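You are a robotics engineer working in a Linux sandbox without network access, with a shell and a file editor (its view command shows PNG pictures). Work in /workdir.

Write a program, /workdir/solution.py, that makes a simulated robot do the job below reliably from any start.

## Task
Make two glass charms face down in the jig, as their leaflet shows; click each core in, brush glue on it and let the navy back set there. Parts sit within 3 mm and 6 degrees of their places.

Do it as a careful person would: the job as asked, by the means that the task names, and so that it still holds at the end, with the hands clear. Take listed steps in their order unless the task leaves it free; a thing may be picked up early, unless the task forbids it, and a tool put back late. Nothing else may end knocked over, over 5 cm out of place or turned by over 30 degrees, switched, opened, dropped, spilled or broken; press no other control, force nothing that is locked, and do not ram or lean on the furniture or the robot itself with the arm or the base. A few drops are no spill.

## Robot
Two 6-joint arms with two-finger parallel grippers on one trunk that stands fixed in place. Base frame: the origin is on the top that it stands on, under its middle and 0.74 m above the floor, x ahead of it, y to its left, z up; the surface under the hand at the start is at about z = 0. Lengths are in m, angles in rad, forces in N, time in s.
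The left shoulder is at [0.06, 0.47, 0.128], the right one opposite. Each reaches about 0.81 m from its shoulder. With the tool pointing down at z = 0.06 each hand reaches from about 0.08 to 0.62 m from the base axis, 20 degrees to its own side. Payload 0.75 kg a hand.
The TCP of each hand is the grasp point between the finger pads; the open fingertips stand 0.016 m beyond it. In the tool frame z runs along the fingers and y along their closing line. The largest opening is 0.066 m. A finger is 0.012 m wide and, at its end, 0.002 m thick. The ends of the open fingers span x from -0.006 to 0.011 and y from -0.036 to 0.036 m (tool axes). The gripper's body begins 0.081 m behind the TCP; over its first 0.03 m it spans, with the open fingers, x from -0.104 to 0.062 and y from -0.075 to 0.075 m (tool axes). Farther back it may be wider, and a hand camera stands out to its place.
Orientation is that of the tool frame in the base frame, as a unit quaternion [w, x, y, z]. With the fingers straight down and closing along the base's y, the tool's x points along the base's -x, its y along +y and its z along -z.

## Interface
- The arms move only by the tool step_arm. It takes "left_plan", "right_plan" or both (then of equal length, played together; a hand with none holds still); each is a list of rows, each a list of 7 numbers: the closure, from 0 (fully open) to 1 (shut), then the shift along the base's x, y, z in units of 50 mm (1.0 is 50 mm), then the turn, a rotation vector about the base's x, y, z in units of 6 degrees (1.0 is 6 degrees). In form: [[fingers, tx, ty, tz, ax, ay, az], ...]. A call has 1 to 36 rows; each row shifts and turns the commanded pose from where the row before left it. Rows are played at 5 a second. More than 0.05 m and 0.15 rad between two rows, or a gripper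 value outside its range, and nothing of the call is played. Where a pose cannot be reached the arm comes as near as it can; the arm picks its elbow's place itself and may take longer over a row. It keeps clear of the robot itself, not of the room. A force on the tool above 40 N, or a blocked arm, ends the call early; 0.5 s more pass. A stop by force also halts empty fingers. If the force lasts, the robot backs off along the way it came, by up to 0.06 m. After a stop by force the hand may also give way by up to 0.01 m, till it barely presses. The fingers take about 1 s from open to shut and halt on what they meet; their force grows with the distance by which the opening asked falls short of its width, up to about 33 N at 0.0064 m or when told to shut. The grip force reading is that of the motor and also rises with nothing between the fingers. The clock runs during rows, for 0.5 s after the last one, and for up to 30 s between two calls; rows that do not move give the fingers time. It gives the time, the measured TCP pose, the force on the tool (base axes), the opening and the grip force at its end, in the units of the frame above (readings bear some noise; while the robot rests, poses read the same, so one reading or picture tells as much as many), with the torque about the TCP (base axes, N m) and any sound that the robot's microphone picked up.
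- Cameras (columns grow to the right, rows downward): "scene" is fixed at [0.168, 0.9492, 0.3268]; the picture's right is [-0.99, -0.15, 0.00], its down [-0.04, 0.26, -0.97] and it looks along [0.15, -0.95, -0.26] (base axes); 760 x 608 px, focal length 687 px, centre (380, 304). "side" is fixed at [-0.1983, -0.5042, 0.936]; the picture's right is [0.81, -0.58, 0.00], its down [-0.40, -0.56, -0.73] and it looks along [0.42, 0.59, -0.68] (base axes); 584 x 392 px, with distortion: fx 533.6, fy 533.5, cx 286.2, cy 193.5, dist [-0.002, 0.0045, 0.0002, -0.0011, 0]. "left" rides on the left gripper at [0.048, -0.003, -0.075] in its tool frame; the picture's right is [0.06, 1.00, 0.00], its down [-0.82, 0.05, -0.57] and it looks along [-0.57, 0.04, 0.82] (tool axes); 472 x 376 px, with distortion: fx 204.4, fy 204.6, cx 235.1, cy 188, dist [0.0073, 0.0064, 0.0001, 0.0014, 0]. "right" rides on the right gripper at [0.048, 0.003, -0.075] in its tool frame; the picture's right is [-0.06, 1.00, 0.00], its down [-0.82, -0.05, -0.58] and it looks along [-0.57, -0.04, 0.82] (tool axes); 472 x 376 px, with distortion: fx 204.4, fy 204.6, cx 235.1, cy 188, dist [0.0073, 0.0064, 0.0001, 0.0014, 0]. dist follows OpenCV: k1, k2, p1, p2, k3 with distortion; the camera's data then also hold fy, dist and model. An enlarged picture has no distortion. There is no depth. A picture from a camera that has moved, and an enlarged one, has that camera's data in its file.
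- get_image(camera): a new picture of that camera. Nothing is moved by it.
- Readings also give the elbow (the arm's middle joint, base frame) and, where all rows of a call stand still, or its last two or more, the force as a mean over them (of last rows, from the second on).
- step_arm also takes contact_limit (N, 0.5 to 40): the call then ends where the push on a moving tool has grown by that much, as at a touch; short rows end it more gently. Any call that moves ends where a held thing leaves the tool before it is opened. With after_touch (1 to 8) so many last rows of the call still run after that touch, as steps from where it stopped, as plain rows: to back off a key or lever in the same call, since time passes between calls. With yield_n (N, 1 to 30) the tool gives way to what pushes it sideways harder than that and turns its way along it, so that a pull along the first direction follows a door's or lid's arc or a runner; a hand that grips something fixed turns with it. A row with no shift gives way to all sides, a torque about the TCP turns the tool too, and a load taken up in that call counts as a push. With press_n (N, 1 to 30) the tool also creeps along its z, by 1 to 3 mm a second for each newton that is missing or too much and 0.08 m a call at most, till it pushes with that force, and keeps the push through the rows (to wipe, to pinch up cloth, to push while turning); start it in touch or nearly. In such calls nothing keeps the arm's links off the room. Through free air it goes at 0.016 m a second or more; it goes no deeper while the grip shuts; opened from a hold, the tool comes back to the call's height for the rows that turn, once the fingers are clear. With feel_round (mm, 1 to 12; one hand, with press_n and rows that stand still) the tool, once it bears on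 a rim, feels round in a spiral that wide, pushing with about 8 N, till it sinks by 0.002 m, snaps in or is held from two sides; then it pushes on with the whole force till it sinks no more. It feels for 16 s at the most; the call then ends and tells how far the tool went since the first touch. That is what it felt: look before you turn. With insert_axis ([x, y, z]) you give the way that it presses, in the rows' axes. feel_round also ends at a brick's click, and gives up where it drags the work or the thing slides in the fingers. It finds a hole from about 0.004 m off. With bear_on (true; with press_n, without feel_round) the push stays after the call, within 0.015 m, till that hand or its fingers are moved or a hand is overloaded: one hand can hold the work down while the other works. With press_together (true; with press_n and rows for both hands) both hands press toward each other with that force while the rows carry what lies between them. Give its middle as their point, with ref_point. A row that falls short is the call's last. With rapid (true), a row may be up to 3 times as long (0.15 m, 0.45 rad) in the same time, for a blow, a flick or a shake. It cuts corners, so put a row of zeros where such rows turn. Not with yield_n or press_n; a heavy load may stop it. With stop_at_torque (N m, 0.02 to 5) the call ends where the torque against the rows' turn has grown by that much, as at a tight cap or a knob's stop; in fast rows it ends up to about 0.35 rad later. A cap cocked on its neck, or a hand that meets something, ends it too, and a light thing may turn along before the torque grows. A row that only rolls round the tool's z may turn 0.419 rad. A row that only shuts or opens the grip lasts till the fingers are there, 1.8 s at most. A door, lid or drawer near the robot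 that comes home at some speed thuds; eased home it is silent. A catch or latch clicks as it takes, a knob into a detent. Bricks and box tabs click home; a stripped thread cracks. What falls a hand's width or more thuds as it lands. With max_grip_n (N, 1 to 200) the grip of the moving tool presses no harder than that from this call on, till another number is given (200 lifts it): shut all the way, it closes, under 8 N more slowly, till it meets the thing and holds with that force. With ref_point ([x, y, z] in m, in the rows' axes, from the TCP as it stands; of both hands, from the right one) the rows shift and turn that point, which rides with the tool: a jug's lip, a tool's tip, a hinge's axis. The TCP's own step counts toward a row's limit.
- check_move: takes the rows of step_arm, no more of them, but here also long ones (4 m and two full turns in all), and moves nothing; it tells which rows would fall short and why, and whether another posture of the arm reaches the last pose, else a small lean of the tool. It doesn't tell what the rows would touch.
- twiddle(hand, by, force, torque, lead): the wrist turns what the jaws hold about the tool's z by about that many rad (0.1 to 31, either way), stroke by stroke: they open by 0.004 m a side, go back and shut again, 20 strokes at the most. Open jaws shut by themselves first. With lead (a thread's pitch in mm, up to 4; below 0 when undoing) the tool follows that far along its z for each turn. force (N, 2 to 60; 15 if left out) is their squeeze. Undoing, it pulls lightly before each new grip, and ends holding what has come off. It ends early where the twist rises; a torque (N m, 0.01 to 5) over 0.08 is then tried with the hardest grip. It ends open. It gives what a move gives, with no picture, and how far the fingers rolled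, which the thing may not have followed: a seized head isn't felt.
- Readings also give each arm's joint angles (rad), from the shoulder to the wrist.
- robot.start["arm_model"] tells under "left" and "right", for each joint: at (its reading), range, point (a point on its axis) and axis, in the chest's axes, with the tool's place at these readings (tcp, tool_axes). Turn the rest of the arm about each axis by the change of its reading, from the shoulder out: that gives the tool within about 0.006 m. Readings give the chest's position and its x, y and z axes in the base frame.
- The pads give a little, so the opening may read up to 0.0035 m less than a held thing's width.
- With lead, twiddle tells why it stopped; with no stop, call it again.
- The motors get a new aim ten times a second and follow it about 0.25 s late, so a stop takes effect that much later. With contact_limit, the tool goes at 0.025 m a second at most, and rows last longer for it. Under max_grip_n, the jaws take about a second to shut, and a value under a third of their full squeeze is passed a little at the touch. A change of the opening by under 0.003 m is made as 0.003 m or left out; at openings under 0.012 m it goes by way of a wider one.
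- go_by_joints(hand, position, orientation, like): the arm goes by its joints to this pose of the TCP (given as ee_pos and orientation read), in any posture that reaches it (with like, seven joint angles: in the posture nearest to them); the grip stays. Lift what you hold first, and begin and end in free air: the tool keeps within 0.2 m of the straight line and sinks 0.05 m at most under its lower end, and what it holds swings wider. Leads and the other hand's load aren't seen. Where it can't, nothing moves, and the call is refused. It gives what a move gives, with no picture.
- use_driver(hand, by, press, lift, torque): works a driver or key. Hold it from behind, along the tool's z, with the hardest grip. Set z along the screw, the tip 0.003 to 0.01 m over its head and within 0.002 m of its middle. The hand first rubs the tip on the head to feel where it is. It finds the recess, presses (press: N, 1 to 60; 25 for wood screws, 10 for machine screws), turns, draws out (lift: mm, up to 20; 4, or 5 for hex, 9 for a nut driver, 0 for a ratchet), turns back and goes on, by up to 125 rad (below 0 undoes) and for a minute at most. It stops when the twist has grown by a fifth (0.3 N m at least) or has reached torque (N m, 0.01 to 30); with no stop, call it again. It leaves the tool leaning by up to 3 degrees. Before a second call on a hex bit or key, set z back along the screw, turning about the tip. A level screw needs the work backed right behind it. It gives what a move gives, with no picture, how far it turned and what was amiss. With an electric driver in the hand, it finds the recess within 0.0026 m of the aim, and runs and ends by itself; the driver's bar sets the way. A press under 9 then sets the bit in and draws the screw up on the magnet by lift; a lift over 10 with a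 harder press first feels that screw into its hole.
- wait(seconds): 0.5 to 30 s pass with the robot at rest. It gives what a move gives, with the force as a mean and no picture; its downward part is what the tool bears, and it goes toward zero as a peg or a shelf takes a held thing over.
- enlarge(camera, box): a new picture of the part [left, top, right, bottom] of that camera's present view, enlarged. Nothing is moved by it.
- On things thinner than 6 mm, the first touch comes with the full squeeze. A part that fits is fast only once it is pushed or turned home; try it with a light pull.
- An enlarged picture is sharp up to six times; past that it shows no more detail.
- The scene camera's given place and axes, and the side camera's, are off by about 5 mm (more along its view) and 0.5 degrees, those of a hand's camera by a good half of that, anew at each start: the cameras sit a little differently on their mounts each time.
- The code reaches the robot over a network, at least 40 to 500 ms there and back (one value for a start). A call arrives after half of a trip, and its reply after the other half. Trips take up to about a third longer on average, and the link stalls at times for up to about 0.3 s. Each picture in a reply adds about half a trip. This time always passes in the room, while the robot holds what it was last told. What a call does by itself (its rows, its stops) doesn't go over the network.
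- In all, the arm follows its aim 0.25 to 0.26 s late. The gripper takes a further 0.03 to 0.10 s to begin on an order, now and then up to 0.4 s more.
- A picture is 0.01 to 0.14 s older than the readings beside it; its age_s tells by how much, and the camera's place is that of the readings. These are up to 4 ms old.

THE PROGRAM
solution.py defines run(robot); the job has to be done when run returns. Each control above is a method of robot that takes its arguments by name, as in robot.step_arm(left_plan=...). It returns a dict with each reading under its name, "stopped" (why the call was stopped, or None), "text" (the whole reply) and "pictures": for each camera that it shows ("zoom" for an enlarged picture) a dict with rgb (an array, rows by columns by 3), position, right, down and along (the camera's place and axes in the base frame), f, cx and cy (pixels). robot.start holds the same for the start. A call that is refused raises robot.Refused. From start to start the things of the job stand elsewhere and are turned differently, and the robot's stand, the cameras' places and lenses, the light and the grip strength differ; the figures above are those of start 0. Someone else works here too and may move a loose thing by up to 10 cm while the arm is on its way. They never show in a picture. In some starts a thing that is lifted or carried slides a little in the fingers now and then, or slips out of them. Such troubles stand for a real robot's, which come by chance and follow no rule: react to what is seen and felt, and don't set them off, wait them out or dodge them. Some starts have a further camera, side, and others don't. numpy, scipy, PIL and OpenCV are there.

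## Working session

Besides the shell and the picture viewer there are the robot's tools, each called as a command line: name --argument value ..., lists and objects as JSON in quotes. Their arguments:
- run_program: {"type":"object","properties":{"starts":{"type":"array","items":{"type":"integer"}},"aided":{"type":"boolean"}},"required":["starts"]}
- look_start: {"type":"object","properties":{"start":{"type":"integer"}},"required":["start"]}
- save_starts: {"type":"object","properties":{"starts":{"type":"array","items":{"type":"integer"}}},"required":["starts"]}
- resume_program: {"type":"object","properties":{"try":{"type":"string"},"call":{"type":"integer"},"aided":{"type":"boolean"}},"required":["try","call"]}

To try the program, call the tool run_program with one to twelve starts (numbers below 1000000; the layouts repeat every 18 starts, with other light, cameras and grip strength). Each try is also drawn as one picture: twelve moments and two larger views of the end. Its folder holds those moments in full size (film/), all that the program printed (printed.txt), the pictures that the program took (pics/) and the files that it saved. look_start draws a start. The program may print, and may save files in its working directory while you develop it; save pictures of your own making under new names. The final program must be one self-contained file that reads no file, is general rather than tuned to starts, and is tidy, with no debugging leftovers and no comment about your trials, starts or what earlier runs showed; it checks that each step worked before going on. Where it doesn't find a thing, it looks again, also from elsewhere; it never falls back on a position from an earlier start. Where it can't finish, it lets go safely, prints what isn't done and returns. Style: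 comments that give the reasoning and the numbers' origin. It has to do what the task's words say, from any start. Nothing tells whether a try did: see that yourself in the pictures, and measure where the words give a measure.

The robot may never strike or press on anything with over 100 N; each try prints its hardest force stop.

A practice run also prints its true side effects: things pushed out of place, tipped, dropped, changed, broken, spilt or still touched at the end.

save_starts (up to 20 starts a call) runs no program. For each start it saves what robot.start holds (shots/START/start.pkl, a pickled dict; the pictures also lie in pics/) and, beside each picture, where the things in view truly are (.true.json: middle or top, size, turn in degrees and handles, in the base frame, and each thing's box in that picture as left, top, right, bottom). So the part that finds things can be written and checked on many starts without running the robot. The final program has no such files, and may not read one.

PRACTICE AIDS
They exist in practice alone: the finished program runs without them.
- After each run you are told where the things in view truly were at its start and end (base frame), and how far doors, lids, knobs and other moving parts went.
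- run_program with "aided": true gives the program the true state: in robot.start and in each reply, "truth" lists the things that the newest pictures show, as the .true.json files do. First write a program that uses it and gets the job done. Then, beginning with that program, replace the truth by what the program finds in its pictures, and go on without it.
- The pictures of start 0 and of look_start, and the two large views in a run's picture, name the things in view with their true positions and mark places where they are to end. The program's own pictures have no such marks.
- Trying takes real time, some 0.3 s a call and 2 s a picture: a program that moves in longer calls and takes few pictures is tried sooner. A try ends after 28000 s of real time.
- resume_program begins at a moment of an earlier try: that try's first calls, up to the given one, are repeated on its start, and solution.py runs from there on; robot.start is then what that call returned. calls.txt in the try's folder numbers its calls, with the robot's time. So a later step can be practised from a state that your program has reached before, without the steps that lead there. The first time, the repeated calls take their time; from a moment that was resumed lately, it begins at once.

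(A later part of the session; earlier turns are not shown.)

```bash
cd /workdir && cat src/40_arm.py src/50_room.py tools/dev.py tools/mkres.py tools/ed.py tools/lib.py
```

```text
# ---------------------------------------------------------------- the arm

class Trouble(Exception):
    """Something went otherwise than planned."""


class Dropped(Trouble):
    """The held thing has left the fingers."""


class Lost(Trouble):
    """A trouble that trying again won't mend."""


class Missing(Trouble):
    """A thing isn't where it was last seen."""


def read_pose(reply, hand):
    return Pose(Rotation.from_quat(np.roll(reply[hand + "_orientation"], -1)).as_matrix(),
                reply[hand + "_ee_pos"])


class Arm:
    """The left arm. The poses that go in and out are true ones, not the motors' readings."""
    OPEN = 66 * MM
    GRID = 0.1 * MM      # the commanded position is kept to this step, so rows are whole steps

    def __init__(self, robot):
        self.robot, self.model, self.closure = robot, Model(robot.start), 0.0
        self.chain, self.snaps = self.model.chain, 0
        # What each joint loses when it turns round (rad); a first figure that each lift corrects.
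        self.slack = np.array([0, 27, 15, 0, 7, 0]) * 1e-3
        self.take(robot.start)

    def take(self, reply):
        self.reply, self.gap = reply, reply["left_finger_gap"]
        self.snaps += "snap" in str(reply.get("heard"))
        self.q = self.chain.refined(read_pose(reply, "left"),
                                    np.array(reply["left_joint angles"])[self.chain.used])

    @property
    def hand(self):
        return self.model.hand(self.q)

    def outward(self, point):
        """The heading from the shoulder to a point."""
        away = point - self.chain.points[0]
        return np.arctan2(away[1], away[0])

    def angles(self, goal, elbow=0.55):
        """The readings that belong to a pose with the elbow up, or None if it is out of reach.

        A nearly straight elbow or wrist can't set the hand finely and makes the force reading wild.
        """
        heading = self.outward(goal.p)
        roll = np.arctan2(-goal.R[0, 1], goal.R[1, 1]) - heading
        q = self.chain.inverse(self.model.foot.inverse() @ goal, [-heading, 0.2, 1.5, 0, 1.4, wrap(roll)])
        if q is None:
            return None
        q = wrap(q - self.model.offsets)
        in_range = (q > self.chain.low + 0.08).all() and (q < self.chain.high - 0.08).all()
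        return q if in_range and q[2] > elbow and q[4] > 0.25 else None

    def play(self, poses, turning=True, **options):
        """Rows that lead from the first of these commanded poses through the others."""
        places = np.round(np.array([pose.p - poses[0].p for pose in poses]) / self.GRID) * self.GRID
        rows = [[self.closure, *(shift / (50 * MM)), *(turning * turn_between(a.R, b.R) / (6 * DEG))]
                for shift, a, b in zip(np.diff(places, axis=0), poses, poses[1:])]
        for first in range(0, len(rows), 36):
            try:
                self.take(self.robot.step_arm(left_plan=np.array(rows[first:first + 36]).tolist(), **options))
            except self.robot.Refused as refusal:
                raise Trouble(f"a move was refused: {refusal}")
            if "left the tool" in (self.reply["stopped"] or ""):
                raise Dropped("the held thing has left the fingers")
            if self.reply["stopped"]:
                return False
        return True

    def shift(self, *legs, **options):
        """Moves without turning; each leg is a shift and the number of rows for it."""
        steps = [np.zeros(3)] + [np.asarray(by) / rows for by, rows in legs for _ in range(rows)]
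        return self.play([Pose(p=p) for p in np.cumsum(steps, 0)], False, **options)

    def follow(self, way):
        """Goes through these joint angles, in rows of some 35 mm and 0.125 rad at most."""
        poses = [self.chain.forward(way[0])]
        for a, b in zip(way, way[1:]):
            fine = [self.chain.forward(q) for q in np.linspace(a, b, 9)]
            rows = 8 * max(max(np.linalg.norm(v.p - u.p) / 0.035, np.linalg.norm(turn_between(u.R, v.R)) / 0.125)
                           for u, v in zip(fine, fine[1:]))
            poses += [self.chain.forward(q) for q in np.linspace(a, b, int(rows) + 2)[1:]]
        if not self.play(poses):
            raise Trouble("the arm was stopped on its way: " + str(self.reply["stopped"]))
        if np.linalg.norm(self.chain.forward(self.q).p - poses[-1].p) > 0.05:
            raise Trouble("the arm fell short")

    def open(self, gap=OPEN, rows=3):
        self.closure = 1 - gap / self.OPEN
        self.shift((np.zeros(3), rows))

    def shut(self, force):
        self.closure = 1.0
        self.shift((np.zeros(3), 1), max_grip_n=force)

    def look(self, point=None, width=None):
        """A picture: the whole of it, or so wide a stretch around a point."""
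        if point is None:
            reply = self.robot.get_image(camera="left")
        else:
            whole = self.robot.start["pictures"]["left"]
            size = np.array(np.shape(whole["rgb"])[1::-1], float)
            local = self.model.camera(self.q).inverse() @ point
            box = size * np.clip(whole["f"] * width / local[2] / size[1], 1 / 6, 1)
            middle = [whole["cx"], whole["cy"]] + whole["f"] * local[:2] / local[2]
            corner = np.clip(middle - box / 2, 0, size - box)
            reply = self.robot.enlarge(camera="left", box=np.r_[corner, corner + box].tolist())
        return View(next(iter(reply["pictures"].values())), self.model, self.q, self.gap)

    def come_down(self, by):
        """Shifts by this much, ending in a slow, slanted descent.

        The joints stick anywhere within some millimetres of their command. Coming from the
        same side each time, with every joint still moving, they stop within about 0.4 mm.
        """
        sideways = unit(np.cross(Z, self.hand.p - self.chain.points[0]))
        run_up = 20 * MM * Z + 7 * MM * sideways
        last = 3 * MM * unit(run_up)
        if not self.shift((by + run_up, 2), (last - run_up, 3), (-last, 12), (np.zeros(3), 3)):
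            raise Trouble("the hand met something: " + str(self.reply["stopped"]))

    def settle(self, point, place, within):
        """Brings a point of the hand down to a place, as often as it takes; returns the last miss."""
        # The first descent can end 5 mm low, so it stops well above.
        self.come_down(place + 7 * MM * Z - self.hand @ point)
        free = self.reply["left_contact_force"][2]
        for attempt in range(15):
            # Later misses are mostly scatter, so they are only partly made up for.
            self.come_down((place - self.hand @ point) * (1 if attempt < 2 else 0.6))
            miss = place - self.hand @ point
            if np.linalg.norm(miss / within) < min(1.1 + 0.1 * attempt, 1.6):
                return miss
            # In free air this reading scatters by 2 N.
            if miss[2] < -1.5 * MM and self.reply["left_contact_force"][2] > free + 7:
                raise Trouble("the hand rests on something")
        raise Trouble("the hand doesn't come to rest at its place")

    def rise(self, by):
        """Goes straight up after a descent.

        Left alone, the wrist would start before the stickier shoulder and elbow and drag the
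        fingertips 5 mm sideways. So each joint's slack is taken up first, the shoulder's
        with a little to spare: by itself it lifts nearly straight.
        """
        start, q = self.chain.forward(self.q), self.q
        way = [q]
        for height in np.linspace(0, by, 2 + int(by / (6 * MM)))[1:]:
            step = self.chain.inverse(start.shifted(height * Z), way[-1])
            if step is None:
                break
            way.append(step)
        sense = np.sign(way[-1] - q)
        slack = sense * (self.slack + [0, 0.004, 0, 0, 0, 0])
        way = [q, q + slack / 2] + [step + slack for step in way]
        if not self.play([self.chain.forward(step) for step in way]):
            raise Trouble("the hand was held back: " + str(self.reply["stopped"]))
        lost = np.clip((way[-1] - self.q) * sense, self.slack / 2, self.slack * 1.5)
        self.slack += 0.3 * (lost - self.slack)


# ---------------------------------------------------------------- knowing the room

# Places and leans of the tool from which the hand camera sees the whole work top.
SURVEY = [(0.28, 0.08, 0.24, 0), (0.17, 0.10, 0.25, 0), (0.19, 0.30, 0.25, 0),
          (0.30, 0.36, 0.25, 0), (0.39, 0.33, 0.25, 10), (0.35, 0.10, 0.25, 15)]
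TOP_LOW, TOP_HIGH = (0.02, -0.24), (0.62, 0.62)
# Looks at the jig: headings and leans that turn each wrist joint over a wide range, and distances
# from which it fills the picture. The close ones come last, when the errors are roughly known.
JIG_LOOKS = [(0, -15, 0.21), (-90, -20, 0.21), (-140, 5, 0.21), (-170, -20, 0.19), (-100, 10, 0.21),
             (-45, -25, 0.19), (5, 10, 0.21), (50, -20, 0.19), (90, 0, 0.19), (20, -5, 0.16),
             (-50, 10, 0.18), (-70, -5, 0.15)]


class Block:
    """Something standing on the table: a rectangle with a rounded border, up to a height."""

    def __init__(self, pose, half, radius, top):
        self.back, self.half, self.radius, self.top = pose.inverse(), np.array(half) * MM, radius * MM, top * MM

    def distance(self, points):
        local = self.back @ points
        beside = np.linalg.norm((np.abs(local[..., :2]) - self.half).clip(0), axis=-1) - self.radius
        return np.maximum(beside, local[..., 2] - self.top)


class Slope:
    """The leaflets, which stand in a row and lean back by 32 degrees."""

    def __init__(self, foot):
        self.foot, self.out = foot.p, foot.R @ [-np.cos(32 * DEG), 0, np.sin(32 * DEG)]

    def distance(self, points):
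        return (points - self.foot) @ self.out


def clearance(obstacles, points):
    return min(obstacle.distance(points).min() for obstacle in obstacles)


class Routes:
    """The easiest ways for a disc that is slid over a top, from its place to all others."""
    STEP = 3 * MM

    def __init__(self, start, radius, firm, yielding):
        line = np.arange(-0.2, 0.62, self.STEP)
        self.points = np.stack(np.meshgrid(line, line, [start[2]], indexing="ij"), -1)[:, :, 0]

        def room(obstacles, height):
            free = np.min([obstacle.distance(self.points + height * Z) for obstacle in obstacles], 0) > 0
            return (distance_transform_edt(free) - distance_transform_edt(~free)) * self.STEP

        # It keeps on its top and off what is firm; where it must, it shoves aside what yields.
        # The gripper's body likes to keep away from what is tall.
        cost = (1 + 1e4 * ((room(firm, 2 * MM) < radius) | (room(firm, -2 * MM) > -8 * MM))
                + ((radius + 10 * MM - room(firm + yielding, 2 * MM)).clip(0) / (3 * MM)) ** 2
                + ((0.15 - room(firm + yielding, 0.11)).clip(0) / 0.03) ** 2)
        self.total = np.full(cost.shape, np.inf)
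        self.total[self.cell(start)] = 0
        for _ in range(sum(cost.shape)):
            self.total = np.minimum(self.total, cv2.erode(self.total, None) + cost)

    def cell(self, place):
        return tuple(np.round((place - self.points[0, 0])[:2] / self.STEP).astype(int))

    def effort(self, end):
        return self.total[self.cell(end)]

    def way(self, end):
        """Places some 15 mm apart, the last one being the end."""
        cells = [self.cell(end)]
        while self.total[cells[-1]] > 0:
            i, j = cells[-1]
            cells.append(min(((i + a, j + b) for a in (0, -1, 1) for b in (0, -1, 1)), key=lambda c: self.total[c]))
        smooth = gaussian_filter1d(self.points[tuple(np.transpose(cells))], 2, axis=0, mode="nearest")
        return np.vstack([smooth[4:-2:4][::-1], end])


class Calibration:
    """Learns the arm's errors, and where the jig and the boards lie, from their edges in pictures."""

    def __init__(self, model):
        self.model, self.x = model, np.zeros(len(Model.SPREAD))
        self.first, self.edges, self.fingers = [], [], []

    def add_thing(self, guess):
        self.first.append(guess)
        self.x = np.r_[self.x, 0, 0, 0]
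        return len(self.first) - 1

    def pose(self, thing, x=None):
        along, across, yaw = (self.x if x is None else x)[len(Model.SPREAD):].reshape(-1, 3)[thing]
        return self.first[thing].nudged(np.array([along, across, 0, 0, 0, yaw]))

    def misfit(self, x):
        self.model.set(x)
        # The arm's own scatter blurs the things' edges, but not the fingers'.
        return np.concatenate([m.misfit(self.pose(thing, x).inverse() @ m.view.camera) / 3
                               for thing, m in self.edges] + [m.misfit(self.model.mount) for m in self.fingers])

    def adjust(self, softness, rounds=3):
        """Fits all edges so far; returns their median misfit."""
        sigma = np.r_[Model.SPREAD, [0.03, 0.03, 0.1] * len(self.first)]
        self.x = least_squares(self.misfit, sigma, softness, self.x, rounds)
        return np.median(np.abs(self.misfit(self.x)))

    def add_view(self, thing, view, outline, guess, doubt):
        fit = Fit([view], outline, guess, doubt)
        if fit.support > 0.6:
            self.edges.append((thing, fit.matches[0]))
        return fit.support > 0.6

    def add_fingers(self, view):
        for reach in (16, 8, 4, 2.5):
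            self.fingers = [Matches(view, self.model.mount, finger_outline(view.gap), reach, masked=False)]
            self.adjust(reach / 4, 2)


import pickle, time, traceback
np.set_printoptions(linewidth=200,suppress=True,precision=2)
class Rec:
    def __init__(s,robot): s._r=robot; s.start=robot.start; s.Refused=robot.Refused; s.log=[('start',{},robot.start)]; s.notes=[]
    def __getattr__(s,name):
        def f(**k):
            r=getattr(s._r,name)(**k); s.log.append((name,k,r)); return r
        return f
    def save(s):
        out=[]
        for n,k,r in s.log:
            r=dict(r); r['pictures']={c:{**p,'rgb':cv2.imencode('.png',np.asarray(p['rgb']))[1]} for c,p in r.get('pictures',{}).items() if n!='start' or c=='left'}; out.append((n,k,r))
        pickle.dump(out,open('log.pkl','wb')); pickle.dump(s.notes,open('notes.pkl','wb'))
REC=[]; _print=print; LINES=[]
def print(*a,**k):
    """Everything goes to log.txt; only troubles and the ending are shown."""
    line=' '.join(map(str,a)); LINES.append('%3d %s'%(len(REC[0].log)-1 if REC else 0,line))
    if line.startswith(('Trouble','Not done','!','Done')): _print(LINES[-1][:230])
def run(robot):
    rec=Rec(robot); REC[:]=[rec]; LINES[:]=[]
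    try: experiment(rec)
    except Exception: print('!',traceback.format_exc()[-200:]); LINES.append(traceback.format_exc())
    finally: rec.save(); open('log.txt','w').write('\n'.join(LINES)+'\n')
def state_of(J):
    P=lambda p:None if p is None else (p.R.tolist(),p.p.tolist())
    return dict(cal=next(n for n in REC[0].notes if n[0]=='cal')[1].tolist(),jig=P(J.jig),leaflet=P(J.leaflet),boards={s:P(b) for s,b in J.boards.items()},call=len(REC[0].log)-1,
        lying={(k[0].name,k[1]):P(p) for k,p in J.lying.items()},unsure=[(k[0].name,k[1]) for k in J.unsure],stacks={s:len(v) for s,v in J.stacks.items()},closure=J.arm.closure,slack=J.arm.slack.tolist(),
        held=J.held and ((J.held[0][0].name,J.held[0][1]),P(J.held[1])),flowers=None if J.flowers is None else J.flowers.round(5).tolist(),brush=P(J.brush),taken=P(J.taken_at),letgo=P(J.let_go_at))
def truth_text(T): return ' '.join('%s(%d,%d y%d t%d z%d)'%(t['name'][:3],round(t['centre'][0]*1e3),round(t['centre'][1]*1e3),t['yaw'],t['tilt'],round(t['foot_top_z'][1]*1e3)) for t in T)
def note(tag,*a):
    rec=REC[0]; i=len(rec.log)-1
    if tag=='cal': rec.notes.append((tag,)+a); print('cal',a[0]*1e3)
    elif tag in('state','trouble'):
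        if any(n[0]=='cal' for n in rec.notes): rec.notes.append(('state',state_of(a[0])))
    elif tag=='fits':
        rec.notes.append((i,tag,[(m.view.pixels(f.pose.inverse()@c,m.points),f.on_edge[-len(m.points):]) for f in a if hasattr(f,'on_edge') for m,c in zip(f.matches[-1:],f.cameras[-1:])]))
    else:
        rec.notes.append((i,tag)+a)
        if tag in('pick','lay','stroke'): print('  ',tag,*[x*1e3 for x in a])
        if tag=='held': print('   held',a[0]*1e3,round(a[1][1]/DEG,1),round(a[2],2))
        if tag=='nest': print('   nest',a[0]*1e3,round(a[1],2),a[2][:2]*1e3,round(a[3],2))
        if tag=='inspect':
            print('   inspect tab',round(a[4]/DEG),round(a[5],2),'TRUE',truth_text([t for t in rec.log[-1][2].get('truth',[]) if np.hypot(*(np.array(t['centre'])-a[3])[:2])<.025]))
def tell(name):
    print('   T',truth_text([t for t in REC[0].log[-1][2].get('truth',[]) if name in t['name']]))
def restore(J,S):
    P=lambda p:None if p is None else Pose(np.array(p[0]),p[1]); parts={p.name:p for p in [BEZEL]+DISCS}
    J.arm.model.set(np.array(S['cal'])); J.arm.closure=S['closure']; J.arm.slack=np.array(S['slack'])
    J.jig=P(S['jig']); J.leaflet=P(S['leaflet']); J.boards={s:P(b) for s,b in S['boards'].items()}
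    J.stacks={s:([BEZEL]+DISCS)[:n] for s,n in S['stacks'].items()}
    J.lying={(parts[k[0]],k[1]):P(p) for k,p in S['lying'].items()}; J.unsure={(parts[k[0]],k[1]) for k in S['unsure']}
    J.held=S['held'] and ((parts[S['held'][0][0]],S['held'][0][1]),P(S['held'][1])); J.brush=P(S['brush']); J.flowers=S.get('flowers') and np.array(S['flowers']); J.taken_at=P(S['taken']); J.let_go_at=P(S.get('letgo'))
# usage: mkres.py run call exp.py : solution.py that resumes with the knowledge of the last state note at or before that call
from lib import *
run=sys.argv[1]; call=int(sys.argv[2]); log=load('runs/'+run); N=notes('runs/'+run); st=log[0][2]
SS=[n[1] for n in N if n[0]=='state']; print('states at',[s['call'] for s in SS])
S=[s for s in SS if s['call']<=call][-1]
pic={k:(np.asarray(v).tolist() if k!='rgb' else None) for k,v in st['pictures']['left'].items()}
head={'arm_model':st['arm_model'],'chest position':st['chest position'],'pictures':{'left':pic}}
txt=f'''
STATE={S!r}
HEAD={head!r}
def resumed(robot):
    HEAD['pictures']['left']['rgb']=np.zeros((376,472,3),np.uint8)
    r=robot.start if 'left_ee_pos' in robot.start else robot._r.wait(seconds=.5)
    robot.start={{**r,**HEAD}}; robot.log[0]=('start',{{}},robot.start)
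    J=Job(robot); restore(J,STATE)
    robot.notes+=[('cal',np.array(STATE['cal']),J.jig.R,J.jig.p)]
    return J
'''
open('exp/_head.py','w').write(txt); os.system('./mk.sh exp/_head.py '+' '.join(sys.argv[3:]))
print('resume at call',S['call'],S['stacks'])
def sub(f,a,b,n=1):
    s=open(f).read(); assert s.count(a)>=1,(f,a); open(f,'w').write(s.replace(a,b) if n==0 else s.replace(a,b,n))
def between(f,a,b,new):
    s=open(f).read(); i=s.index(a); j=s.index(b,i) if b else len(s); open(f,'w').write(s[:i]+new+s[j:])
CORE,SHAPES,FIND,ARM,ROOM,BENCH,JOB=['/workdir/src/'+f+'.py' for f in '10_core 20_shapes 30_find 40_arm 50_room 60_bench 70_job'.split()]
import glob,pickle,sys,os
sys.path.insert(0,'/workdir/tools')
from mont import mont
for _f in sorted(glob.glob('/workdir/src/[1-8]*.py')): exec(compile(open(_f).read(),_f,'exec'))
np.set_printoptions(linewidth=200,suppress=True,precision=2)
def load(run):
    L=pickle.load(open(run+'/log.pkl','rb'))
    for n,k,r in L:
        for p in r.get('pictures',{}).values():
            if p['rgb'].ndim<3: p['rgb']=cv2.imdecode(p['rgb'],1)
    return L
def notes(run): return pickle.load(open(run+'/notes.pkl','rb'))
class Replay:
    def __init__(s,log): s.log=log; s.start=log[0][2]; s.i=0; s.Refused=Exception
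    def __getattr__(s,name):
        def f(**k):
            s.i+=1; n,_,r=s.log[s.i]; assert n==name,(s.i,n,name); return r
        return f
def rgb_of(m,wb=True):
    t=m.tones.copy()
    if wb: t[...,1:]-=np.median(t[m.seen][:,1:],0)
    L,a,b=np.moveaxis(t,-1,0); g=L-(a-b)/3; return np.ascontiguousarray((np.exp(np.stack([g-b,g,g+a],-1))*150-8).clip(0,255).astype(np.uint8)*m.seen[...,None])
def views_of(log,model):
    out=[]; last=log[0][2]
    for i,(n,k,r) in enumerate(log[1:],1):
        if 'left_ee_pos' in r: last=r
        if k.get('camera')=='left':
            v=View(list(r['pictures'].values())[0],model,np.array(last['left_joint angles'])[model.chain.used],last['left_finger_gap']); v.i=i; v.kind=n; v.raw=list(r['pictures'].values())[0]['rgb']; out.append(v)
    return out
def paint(v,items,k=1):
    im=cv2.resize(v.rgb.astype(np.uint8)[:,:,::-1],None,fx=k,fy=k,interpolation=cv2.INTER_CUBIC)
    for uv,col in items:
        for u in (np.reshape(uv,(-1,2))+.5)*k-.5:
            if np.abs(u).max()<5000: cv2.circle(im,tuple((u*16).round().astype(int).tolist()),14,col,-1,cv2.LINE_AA,4)
    return im
def setup(run):
    """log, model, jig, dict call->view"""
    log=load('runs/'+run); N=notes('runs/'+run); c=next(n for n in N if n[0]=='cal'); m=Model(log[0][2]); m.set(c[1])
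    return log,m,Pose(c[2],c[3]),{v.i:v for v in views_of(log,m)}
_d=open('/workdir/tools/dev.py').read(); exec(_d[_d.index('def restore'):])
def job_of(run,call=None):
    """A Job with the knowledge of the last state note at or before that call."""
    log,m,jig,V=setup(run); SS=[n[1] for n in notes('runs/'+run) if n[0]=='state']; S=SS[0] if call is None else [s for s in SS if s['call']<=call][-1]
    J=Job(Replay(log)); restore(J,S); J.robot.i=S['call']
    last=[r for n,k,r in log[:S['call']+1] if 'left_ee_pos' in r][-1]; J.arm.take(last)
    return J,log,V
```

```bash
cd /workdir && cat src/10_core.py
```

```text
import cv2
import numpy as np
from scipy.ndimage import distance_transform_edt, gaussian_filter1d, maximum_filter1d, uniform_filter1d
from scipy.spatial.transform import Rotation

MM = 0.001
DEG = np.pi / 180
X, Y, Z = np.eye(3)


# ---------------------------------------------------------------- geometry

def unit(v):
    v = np.asarray(v, float)
    return v / np.linalg.norm(v, axis=-1, keepdims=True)


def wrap(angle):
    return (angle + np.pi) % (2 * np.pi) - np.pi


def turn(vector):
    """The rotation matrix of a rotation vector."""
    return cv2.Rodrigues(np.array(vector, float))[0]


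def turn_between(first, second):
    """The rotation vector, in base axes, that takes one orientation to another."""
    return Rotation.from_matrix(second @ first.T).as_rotvec()


class Pose:
    """A frame: the orientation R and the origin p. `a @ b` chains frames or maps points."""

    def __init__(self, R=np.eye(3), p=(0, 0, 0)):
        self.R, self.p = R, np.array(p, float)

    def __matmul__(self, other):
        if isinstance(other, Pose):
            return Pose(self.R @ other.R, self.R @ other.p + self.p)
        return np.asarray(other) @ self.R.T + self.p

    def inverse(self):
        return Pose(self.R.T, -self.R.T @ self.p)

    def shifted(self, by):
        return Pose(self.R, self.p + by)

    def nudged(self, x):
        """Shifted by x[:3] and turned about its own origin by x[3:], both in base axes."""
        return Pose(turn(x[3:]) @ self.R, self.p + x[:3])

    @property
    def yaw(self):
        return np.arctan2(self.R[1, 0], self.R[0, 0])

    @property
    def slant(self):
        return np.arccos(np.clip(self.R[2, 2], -1, 1))


def flat(x, y, z, yaw=0.0):
    return Pose(turn(Z * yaw), (x, y, z))


def pointing(yaw, lean):
    """The tool's orientation: fingers down, leaning by `lean` toward the heading `yaw`.

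    The closing line stays level, and the hand camera is on the side opposite to `yaw`.
    """
    return turn(Z * yaw) @ turn(-Y * lean) @ np.diag([-1.0, 1, -1])


def least_squares(misfit, sigma, softness, start=None, rounds=5):
    """Gauss-Newton with a prior of width `sigma` about zero.

    Misfits beyond `softness` count less and less (Cauchy), as they are mostly wrong matches.
    """
    sigma = np.asarray(sigma, float)
    x = np.zeros(len(sigma)) if start is None else start / sigma
    for _ in range(rounds):
        r = misfit(x * sigma)
        J = np.stack([misfit((x + 1e-3 * e) * sigma) - r for e in np.eye(len(x))], 1) / 1e-3
        step = np.zeros(len(x))
        for _ in range(3):
            w = 1 / (1 + ((r + J @ step) / softness) ** 2) / softness ** 2
            H = J.T @ (w[:, None] * J) + np.eye(len(x))
            step = -np.linalg.solve(H, J.T @ (w * r) + x)
        x = x + step
    return x * sigma


class Chain:
    """The six joints of an arm, from robot.start["arm_model"]."""

    def __init__(self, start, hand):
        model, chest = start["arm_model"][hand], np.array(start["chest position"])
        ranges = np.array(model["range"])
        self.used = ranges[:, 1] > ranges[:, 0]
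        self.low, self.high = ranges[self.used].T
        self.at = np.array(model["at"])[self.used]
        self.points = np.array(model["point"])[self.used] + chest
        self.axes = unit(np.array(model["axis"])[self.used])
        self.tool = Pose(Rotation.from_matrix(np.array(model["tool_axes"]).T).as_matrix(),
                         model["tcp"] + chest)

    def links(self, q):
        """The tool's pose, and each joint's axis and point, at the angles q."""
        frame, axes, points = Pose(), [], []
        for axis, point, angle in zip(self.axes, self.points, q - self.at):
            axes.append(frame.R @ axis)
            points.append(frame @ point)
            R = turn(axis * angle)
            frame = frame @ Pose(R, point - R @ point)
        return frame @ self.tool, np.array(axes), np.array(points)

    def forward(self, q):
        return self.links(q)[0]

    def inverse(self, goal, q):
        """The angles near q that put the tool at `goal`, or None if there are none."""
        q = np.array(q, float)
        for _ in range(40):
            tool, axes, points = self.links(q)
            error = np.r_[goal.p - tool.p, turn_between(tool.R, goal.R)]
            if np.abs(error).max() < 1e-6:
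                return q
            J = np.vstack([np.cross(axes, tool.p - points).T, axes.T])
            step = np.linalg.solve(J.T @ J + 1e-6 * np.eye(6), J.T @ error)
            q += step / max(1, np.abs(step).max() / 0.3)
        return None

    def refined(self, tool, q):
        """Read angles are rounded more coarsely than the read pose; this makes them agree."""
        finer = self.inverse(tool, q)
        return q if finer is None else finer


class Model:
    """Where the hand and its camera truly are when the motors read certain angles.

    The readings are wrong by a constant angle at each joint, the arm's foot isn't quite level
    and the camera sits a little off its mount. `errors` holds the camera's shift and turn (6),
    the angles of joints 2 to 6 and the foot's tilt (2). An error of joint 1 would turn
    everything alike, so it doesn't matter.
    """
    # The robot's description gives about 3 mm and 0.3 degrees for the camera, and up to
    # 6 degrees for the hand; most of that arises in the three light wrist joints.
    SPREAD = np.r_[[3 * MM] * 3, [0.4 * DEG] * 3, [0.4 * DEG] * 2, [3 * DEG] * 3, [0.5 * DEG] * 2]

    def __init__(self, start):
        self.chain = Chain(start, "left")
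        self.given_mount = self.chain.tool.inverse() @ given_pose(start["pictures"]["left"])
        self.set(np.zeros(len(self.SPREAD)))

    def set(self, errors):
        pivot, tilt = self.chain.points[0], turn([*errors[11:13], 0])
        self.mount = self.given_mount.nudged(errors[:6])
        self.offsets = np.r_[0, errors[6:11]]
        self.foot = Pose(tilt, pivot - tilt @ pivot)

    def hand(self, q):
        return self.foot @ self.chain.forward(q + self.offsets)

    def camera(self, q):
        return self.hand(q) @ self.mount


def given_pose(picture):
    axes = np.array([picture["right"], picture["down"], picture["along"]]).T
    return Pose(Rotation.from_matrix(axes).as_matrix(), picture["position"])


# ---------------------------------------------------------------- pictures

class View:
    """One picture of the hand camera, with the joint angles and the opening it was taken at."""

    def __init__(self, picture, model, q, gap):
        self.model, self.gap, self.f = model, gap, picture["f"]
        # The given centre counts from the picture's corner, arrays from the first pixel's middle.
        self.centre = np.array([picture["cx"], picture["cy"]]) - 0.5
        rgb = np.asarray(picture["rgb"])
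        if "dist" in picture:
            lens = np.array([[self.f, 0, self.centre[0]], [0, self.f, self.centre[1]], [0, 0, 1]])
            given = lens.copy()
            given[1, 1] = picture["fy"]
            rgb = cv2.undistort(rgb, given, np.array(picture["dist"], float), None, lens)
        self.rgb = cv2.GaussianBlur(rgb.astype(np.float32), (0, 0), 0.9)
        self.size = np.array(rgb.shape[1::-1])
        self.q = model.chain.refined(given_pose(picture) @ model.given_mount.inverse(), q)

    @property
    def camera(self):
        return self.model.camera(self.q)

    @property
    def hand(self):
        return self.model.hand(self.q)

    def pixels(self, camera, points):
        local = (points - camera.p) @ camera.R
        return self.centre + self.f * local[..., :2] / np.maximum(local[..., 2:], 5 * MM)

    def sample(self, uv):
        uv = uv.astype(np.float32)
        return cv2.remap(self.rgb, uv[..., 0], uv[..., 1], cv2.INTER_CUBIC,
                         borderMode=cv2.BORDER_REPLICATE).clip(0, 255)

    def inside(self, uv, margin=8):
        return ((uv > margin) & (uv < self.size - 1 - margin)).all(-1)

    def free(self, uv, margin=1.5 * MM):
        """Which of these pixels lie in the picture and are not behind a finger."""
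        free = self.inside(uv)
        for side in (-1, 1):
            corners = self.pixels(self.model.mount, finger_corners(side, self.gap))
            # The finger fills the angle that its three outline edges enclose.
            middle, hidden = (corners[0] + corners[3]) / 2, True
            for a, b in zip(corners[:-1], corners[1:]):
                across = unit([b[1] - a[1], a[0] - b[0]])
                across *= np.sign((middle - a) @ across)
                hidden = hidden & ((uv - a) @ across > -margin * self.f / 0.1)
            free &= ~hidden
        return free


class Outline:
    """Points on the edges of a thing, in its own frame.

    Each has the edge's direction, a direction across it, and the change of log colour
    expected when crossing that way (zero for any change). Such ratios don't depend on
    exposure or colour cast.
    """

    def __init__(self, points, along, across, change):
        self.columns = [np.broadcast_to(np.array(c, float), np.shape(points))
                        for c in (points, along, across, change)]
        self.points, self.along, self.across, self.change = self.columns

    def __add__(self, other):
        return Outline(*map(np.concatenate, zip(self.columns, other.columns)))

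    def __getitem__(self, chosen):
        return Outline(*(column[chosen] for column in self.columns))

    def __len__(self):
        return len(self.points)

    def placed(self, pose):
        return Outline(pose @ self.points, self.along @ pose.R.T, self.across @ pose.R.T, self.change)

    def facing(self, eye):
        """How much the wall under each point faces the eye, from -1 to 1."""
        return (unit(eye - self.points) * self.across).sum(1)


def spokes(count):
    angles = np.arange(count) * 2 * np.pi / count
    return np.stack([np.cos(angles), np.sin(angles), 0 * angles], 1)


def circle(radius, z, change, count=72):
    out = spokes(count)
    return Outline(radius * out + z * Z, np.cross(Z, out), out, change)


def segment(a, b, across, change, count):
    share = np.linspace(0.1, 0.9, count)[:, None]
    return Outline(a + share * (b - a), unit(b - a), across, change)


class Matches:
    """For each point of an outline, the edge that a picture shows within `reach` pixels."""
    FAINT = 0.045     # a relative change of colour that mere grain can make

    def __init__(self, view, camera, outline, reach, masked=True):
        uv = view.pixels(camera, outline.points)
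        seen = view.free(uv) if masked else view.inside(uv)
        if seen.sum() < 6:
            raise Unseen()
        outline, uv = outline[seen], uv[seen]
        along = unit(view.pixels(camera, outline.points + 1e-4 * outline.along) - uv)
        normals = along[:, ::-1] * [1, -1]
        across = view.pixels(camera, outline.points + 1e-4 * outline.across) - uv
        normals *= np.where((normals * across).sum(1) < 0, -1, 1)[:, None]
        steps = np.arange(-reach - 1.5, reach + 1.6, 0.5)
        line = uv[:, None] + steps[:, None] * normals[:, None]
        # Averaging along the edge takes out the grain.
        colours = sum(view.sample(line + k * along[:, None]) for k in (-1.5, 0, 1.5)) / 3
        level = uniform_filter1d(colours, 17, axis=1, mode="nearest")[:, 2:-2] + 10
        change = (colours[:, 4:] - colours[:, :-4]) / level
        length = np.linalg.norm(outline.change, axis=1)[:, None]
        score = np.where(length > 0, (change * outline.change[:, None]).sum(2) / (length + 1e-9),
                         0.6 * np.linalg.norm(change, axis=2))
        steps = steps[2:-2]
        peak = (score[:, 1:-1] >= score[:, :-2]) & (score[:, 1:-1] >= score[:, 2:])
        weighed = score[:, 1:-1] * peak * np.exp(-0.5 * (steps[1:-1] / reach) ** 2)
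        k, rows = weighed.argmax(1) + 1, np.arange(len(uv))
        before, best, after = (score[rows, k + i] for i in (-1, 0, 1))
        self.found = weighed.max(1) > self.FAINT
        self.shift = self.found * (steps[k] + 0.25 * (before - after) / np.minimum(before - 2 * best + after, -1e-9))
        self.view, self.points, self.uv, self.normals = view, outline.points, uv, normals
        self.steps, self.profile = steps, score.clip(0)

    def moved(self, camera):
        """How many pixels the points move across their edges with another pose of the camera."""
        return ((self.view.pixels(camera, self.points) - self.uv) * self.normals).sum(1)

    def misfit(self, camera):
        return (self.moved(camera) - self.shift) * self.found

    def votes(self, moved, blur, contrast):
        """For each row of point shifts, the sum of the edge strengths that they land on."""
        profile = maximum_filter1d(np.tanh(self.profile / contrast), 1 + 2 * int(blur), axis=1)
        profile = np.pad(gaussian_filter1d(profile, blur, axis=1), ((0, 0), (1, 1)))
        at = np.clip(np.round((moved - self.steps[0]) * 2).astype(int) + 1, 0, profile.shape[1] - 1)
        return profile[np.arange(len(profile)), at].sum(1)


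class Unseen(Exception):
    """Too little of an outline lies in a picture."""


def spread(across, up, tilt, yaw=0.0):
    """How far off a guess may be: mm sideways and up, degrees of tilt and of turn."""
    return np.array([across * MM, across * MM, up * MM, tilt * DEG, tilt * DEG, yaw * DEG]) + 1e-6


class Fit:
    """The pose near `guess` at which a thing's outline lies on the edges in the views.

    `outline` gives the edges that are sharp from an eye's place. Many trial poses vote first,
    so that a pattern or a neighbour's edge can't lead astray; least squares then finish.
    `support` is the share of the outline that has an edge at the end. Edges of more than
    `contrast` count alike.
    """
    TRIALS = np.random.default_rng(0).normal(size=(2500, 6))

    def __init__(self, views, outline, guess, doubt, axes=np.eye(3), contrast=0.2):
        self.cameras, self.pose, self.support, self.matches = [v.camera for v in views], guess, 0.0, []
        self.views, self.outline, self.contrast = views, outline, contrast
        basis = np.kron(np.eye(2), axes) * doubt
        self.posed = lambda x: guess.nudged(basis @ x)
        try:
            x = self.vote(self.vote(self.vote(np.zeros(6), 1), 0.35), 0.12)
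            for reach in (4, 2.5):
                self.match(x, reach)
                x = least_squares(self.misfit, np.ones(6), reach / 4, x, 2)
        except Unseen:
            return
        self.pose = self.posed(x)
        self.on_edge = np.concatenate([m.found for m in self.matches]) & (np.abs(self.misfit(x)) < 1.2)
        self.support = self.on_edge.mean()

    def eyes(self, x):
        back = self.posed(x).inverse()
        return [back @ camera for camera in self.cameras]

    def match(self, x, reach):
        self.matches = [Matches(view, eye, self.outline(eye.p), reach) for view, eye in zip(self.views, self.eyes(x))]

    def misfit(self, x):
        return np.concatenate([m.misfit(eye) for m, eye in zip(self.matches, self.eyes(x))])

    def vote(self, x, width):
        def slopes():
            ahead = [self.eyes(x + 0.01 * e) for e in np.eye(6)]
            return [np.stack([m.moved(eyes[i]) for eyes in ahead]) / 0.01 for i, m in enumerate(self.matches)]
        self.match(x, 1)
        scatter = width * max(np.linalg.norm(s, axis=0).max() for s in slopes())
        if scatter < 0.7:
            return x
        self.match(x, np.ceil(2.5 * scatter) + 1)
        trials = width * self.TRIALS
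        votes = sum(m.votes(trials @ s, max(scatter / 4, 1), self.contrast) for m, s in zip(self.matches, slopes()))
        votes /= sum(len(m.points) for m in self.matches)
        return x + trials[np.argmax(votes - 0.008 * ((x + trials) ** 2).sum(1))]
```

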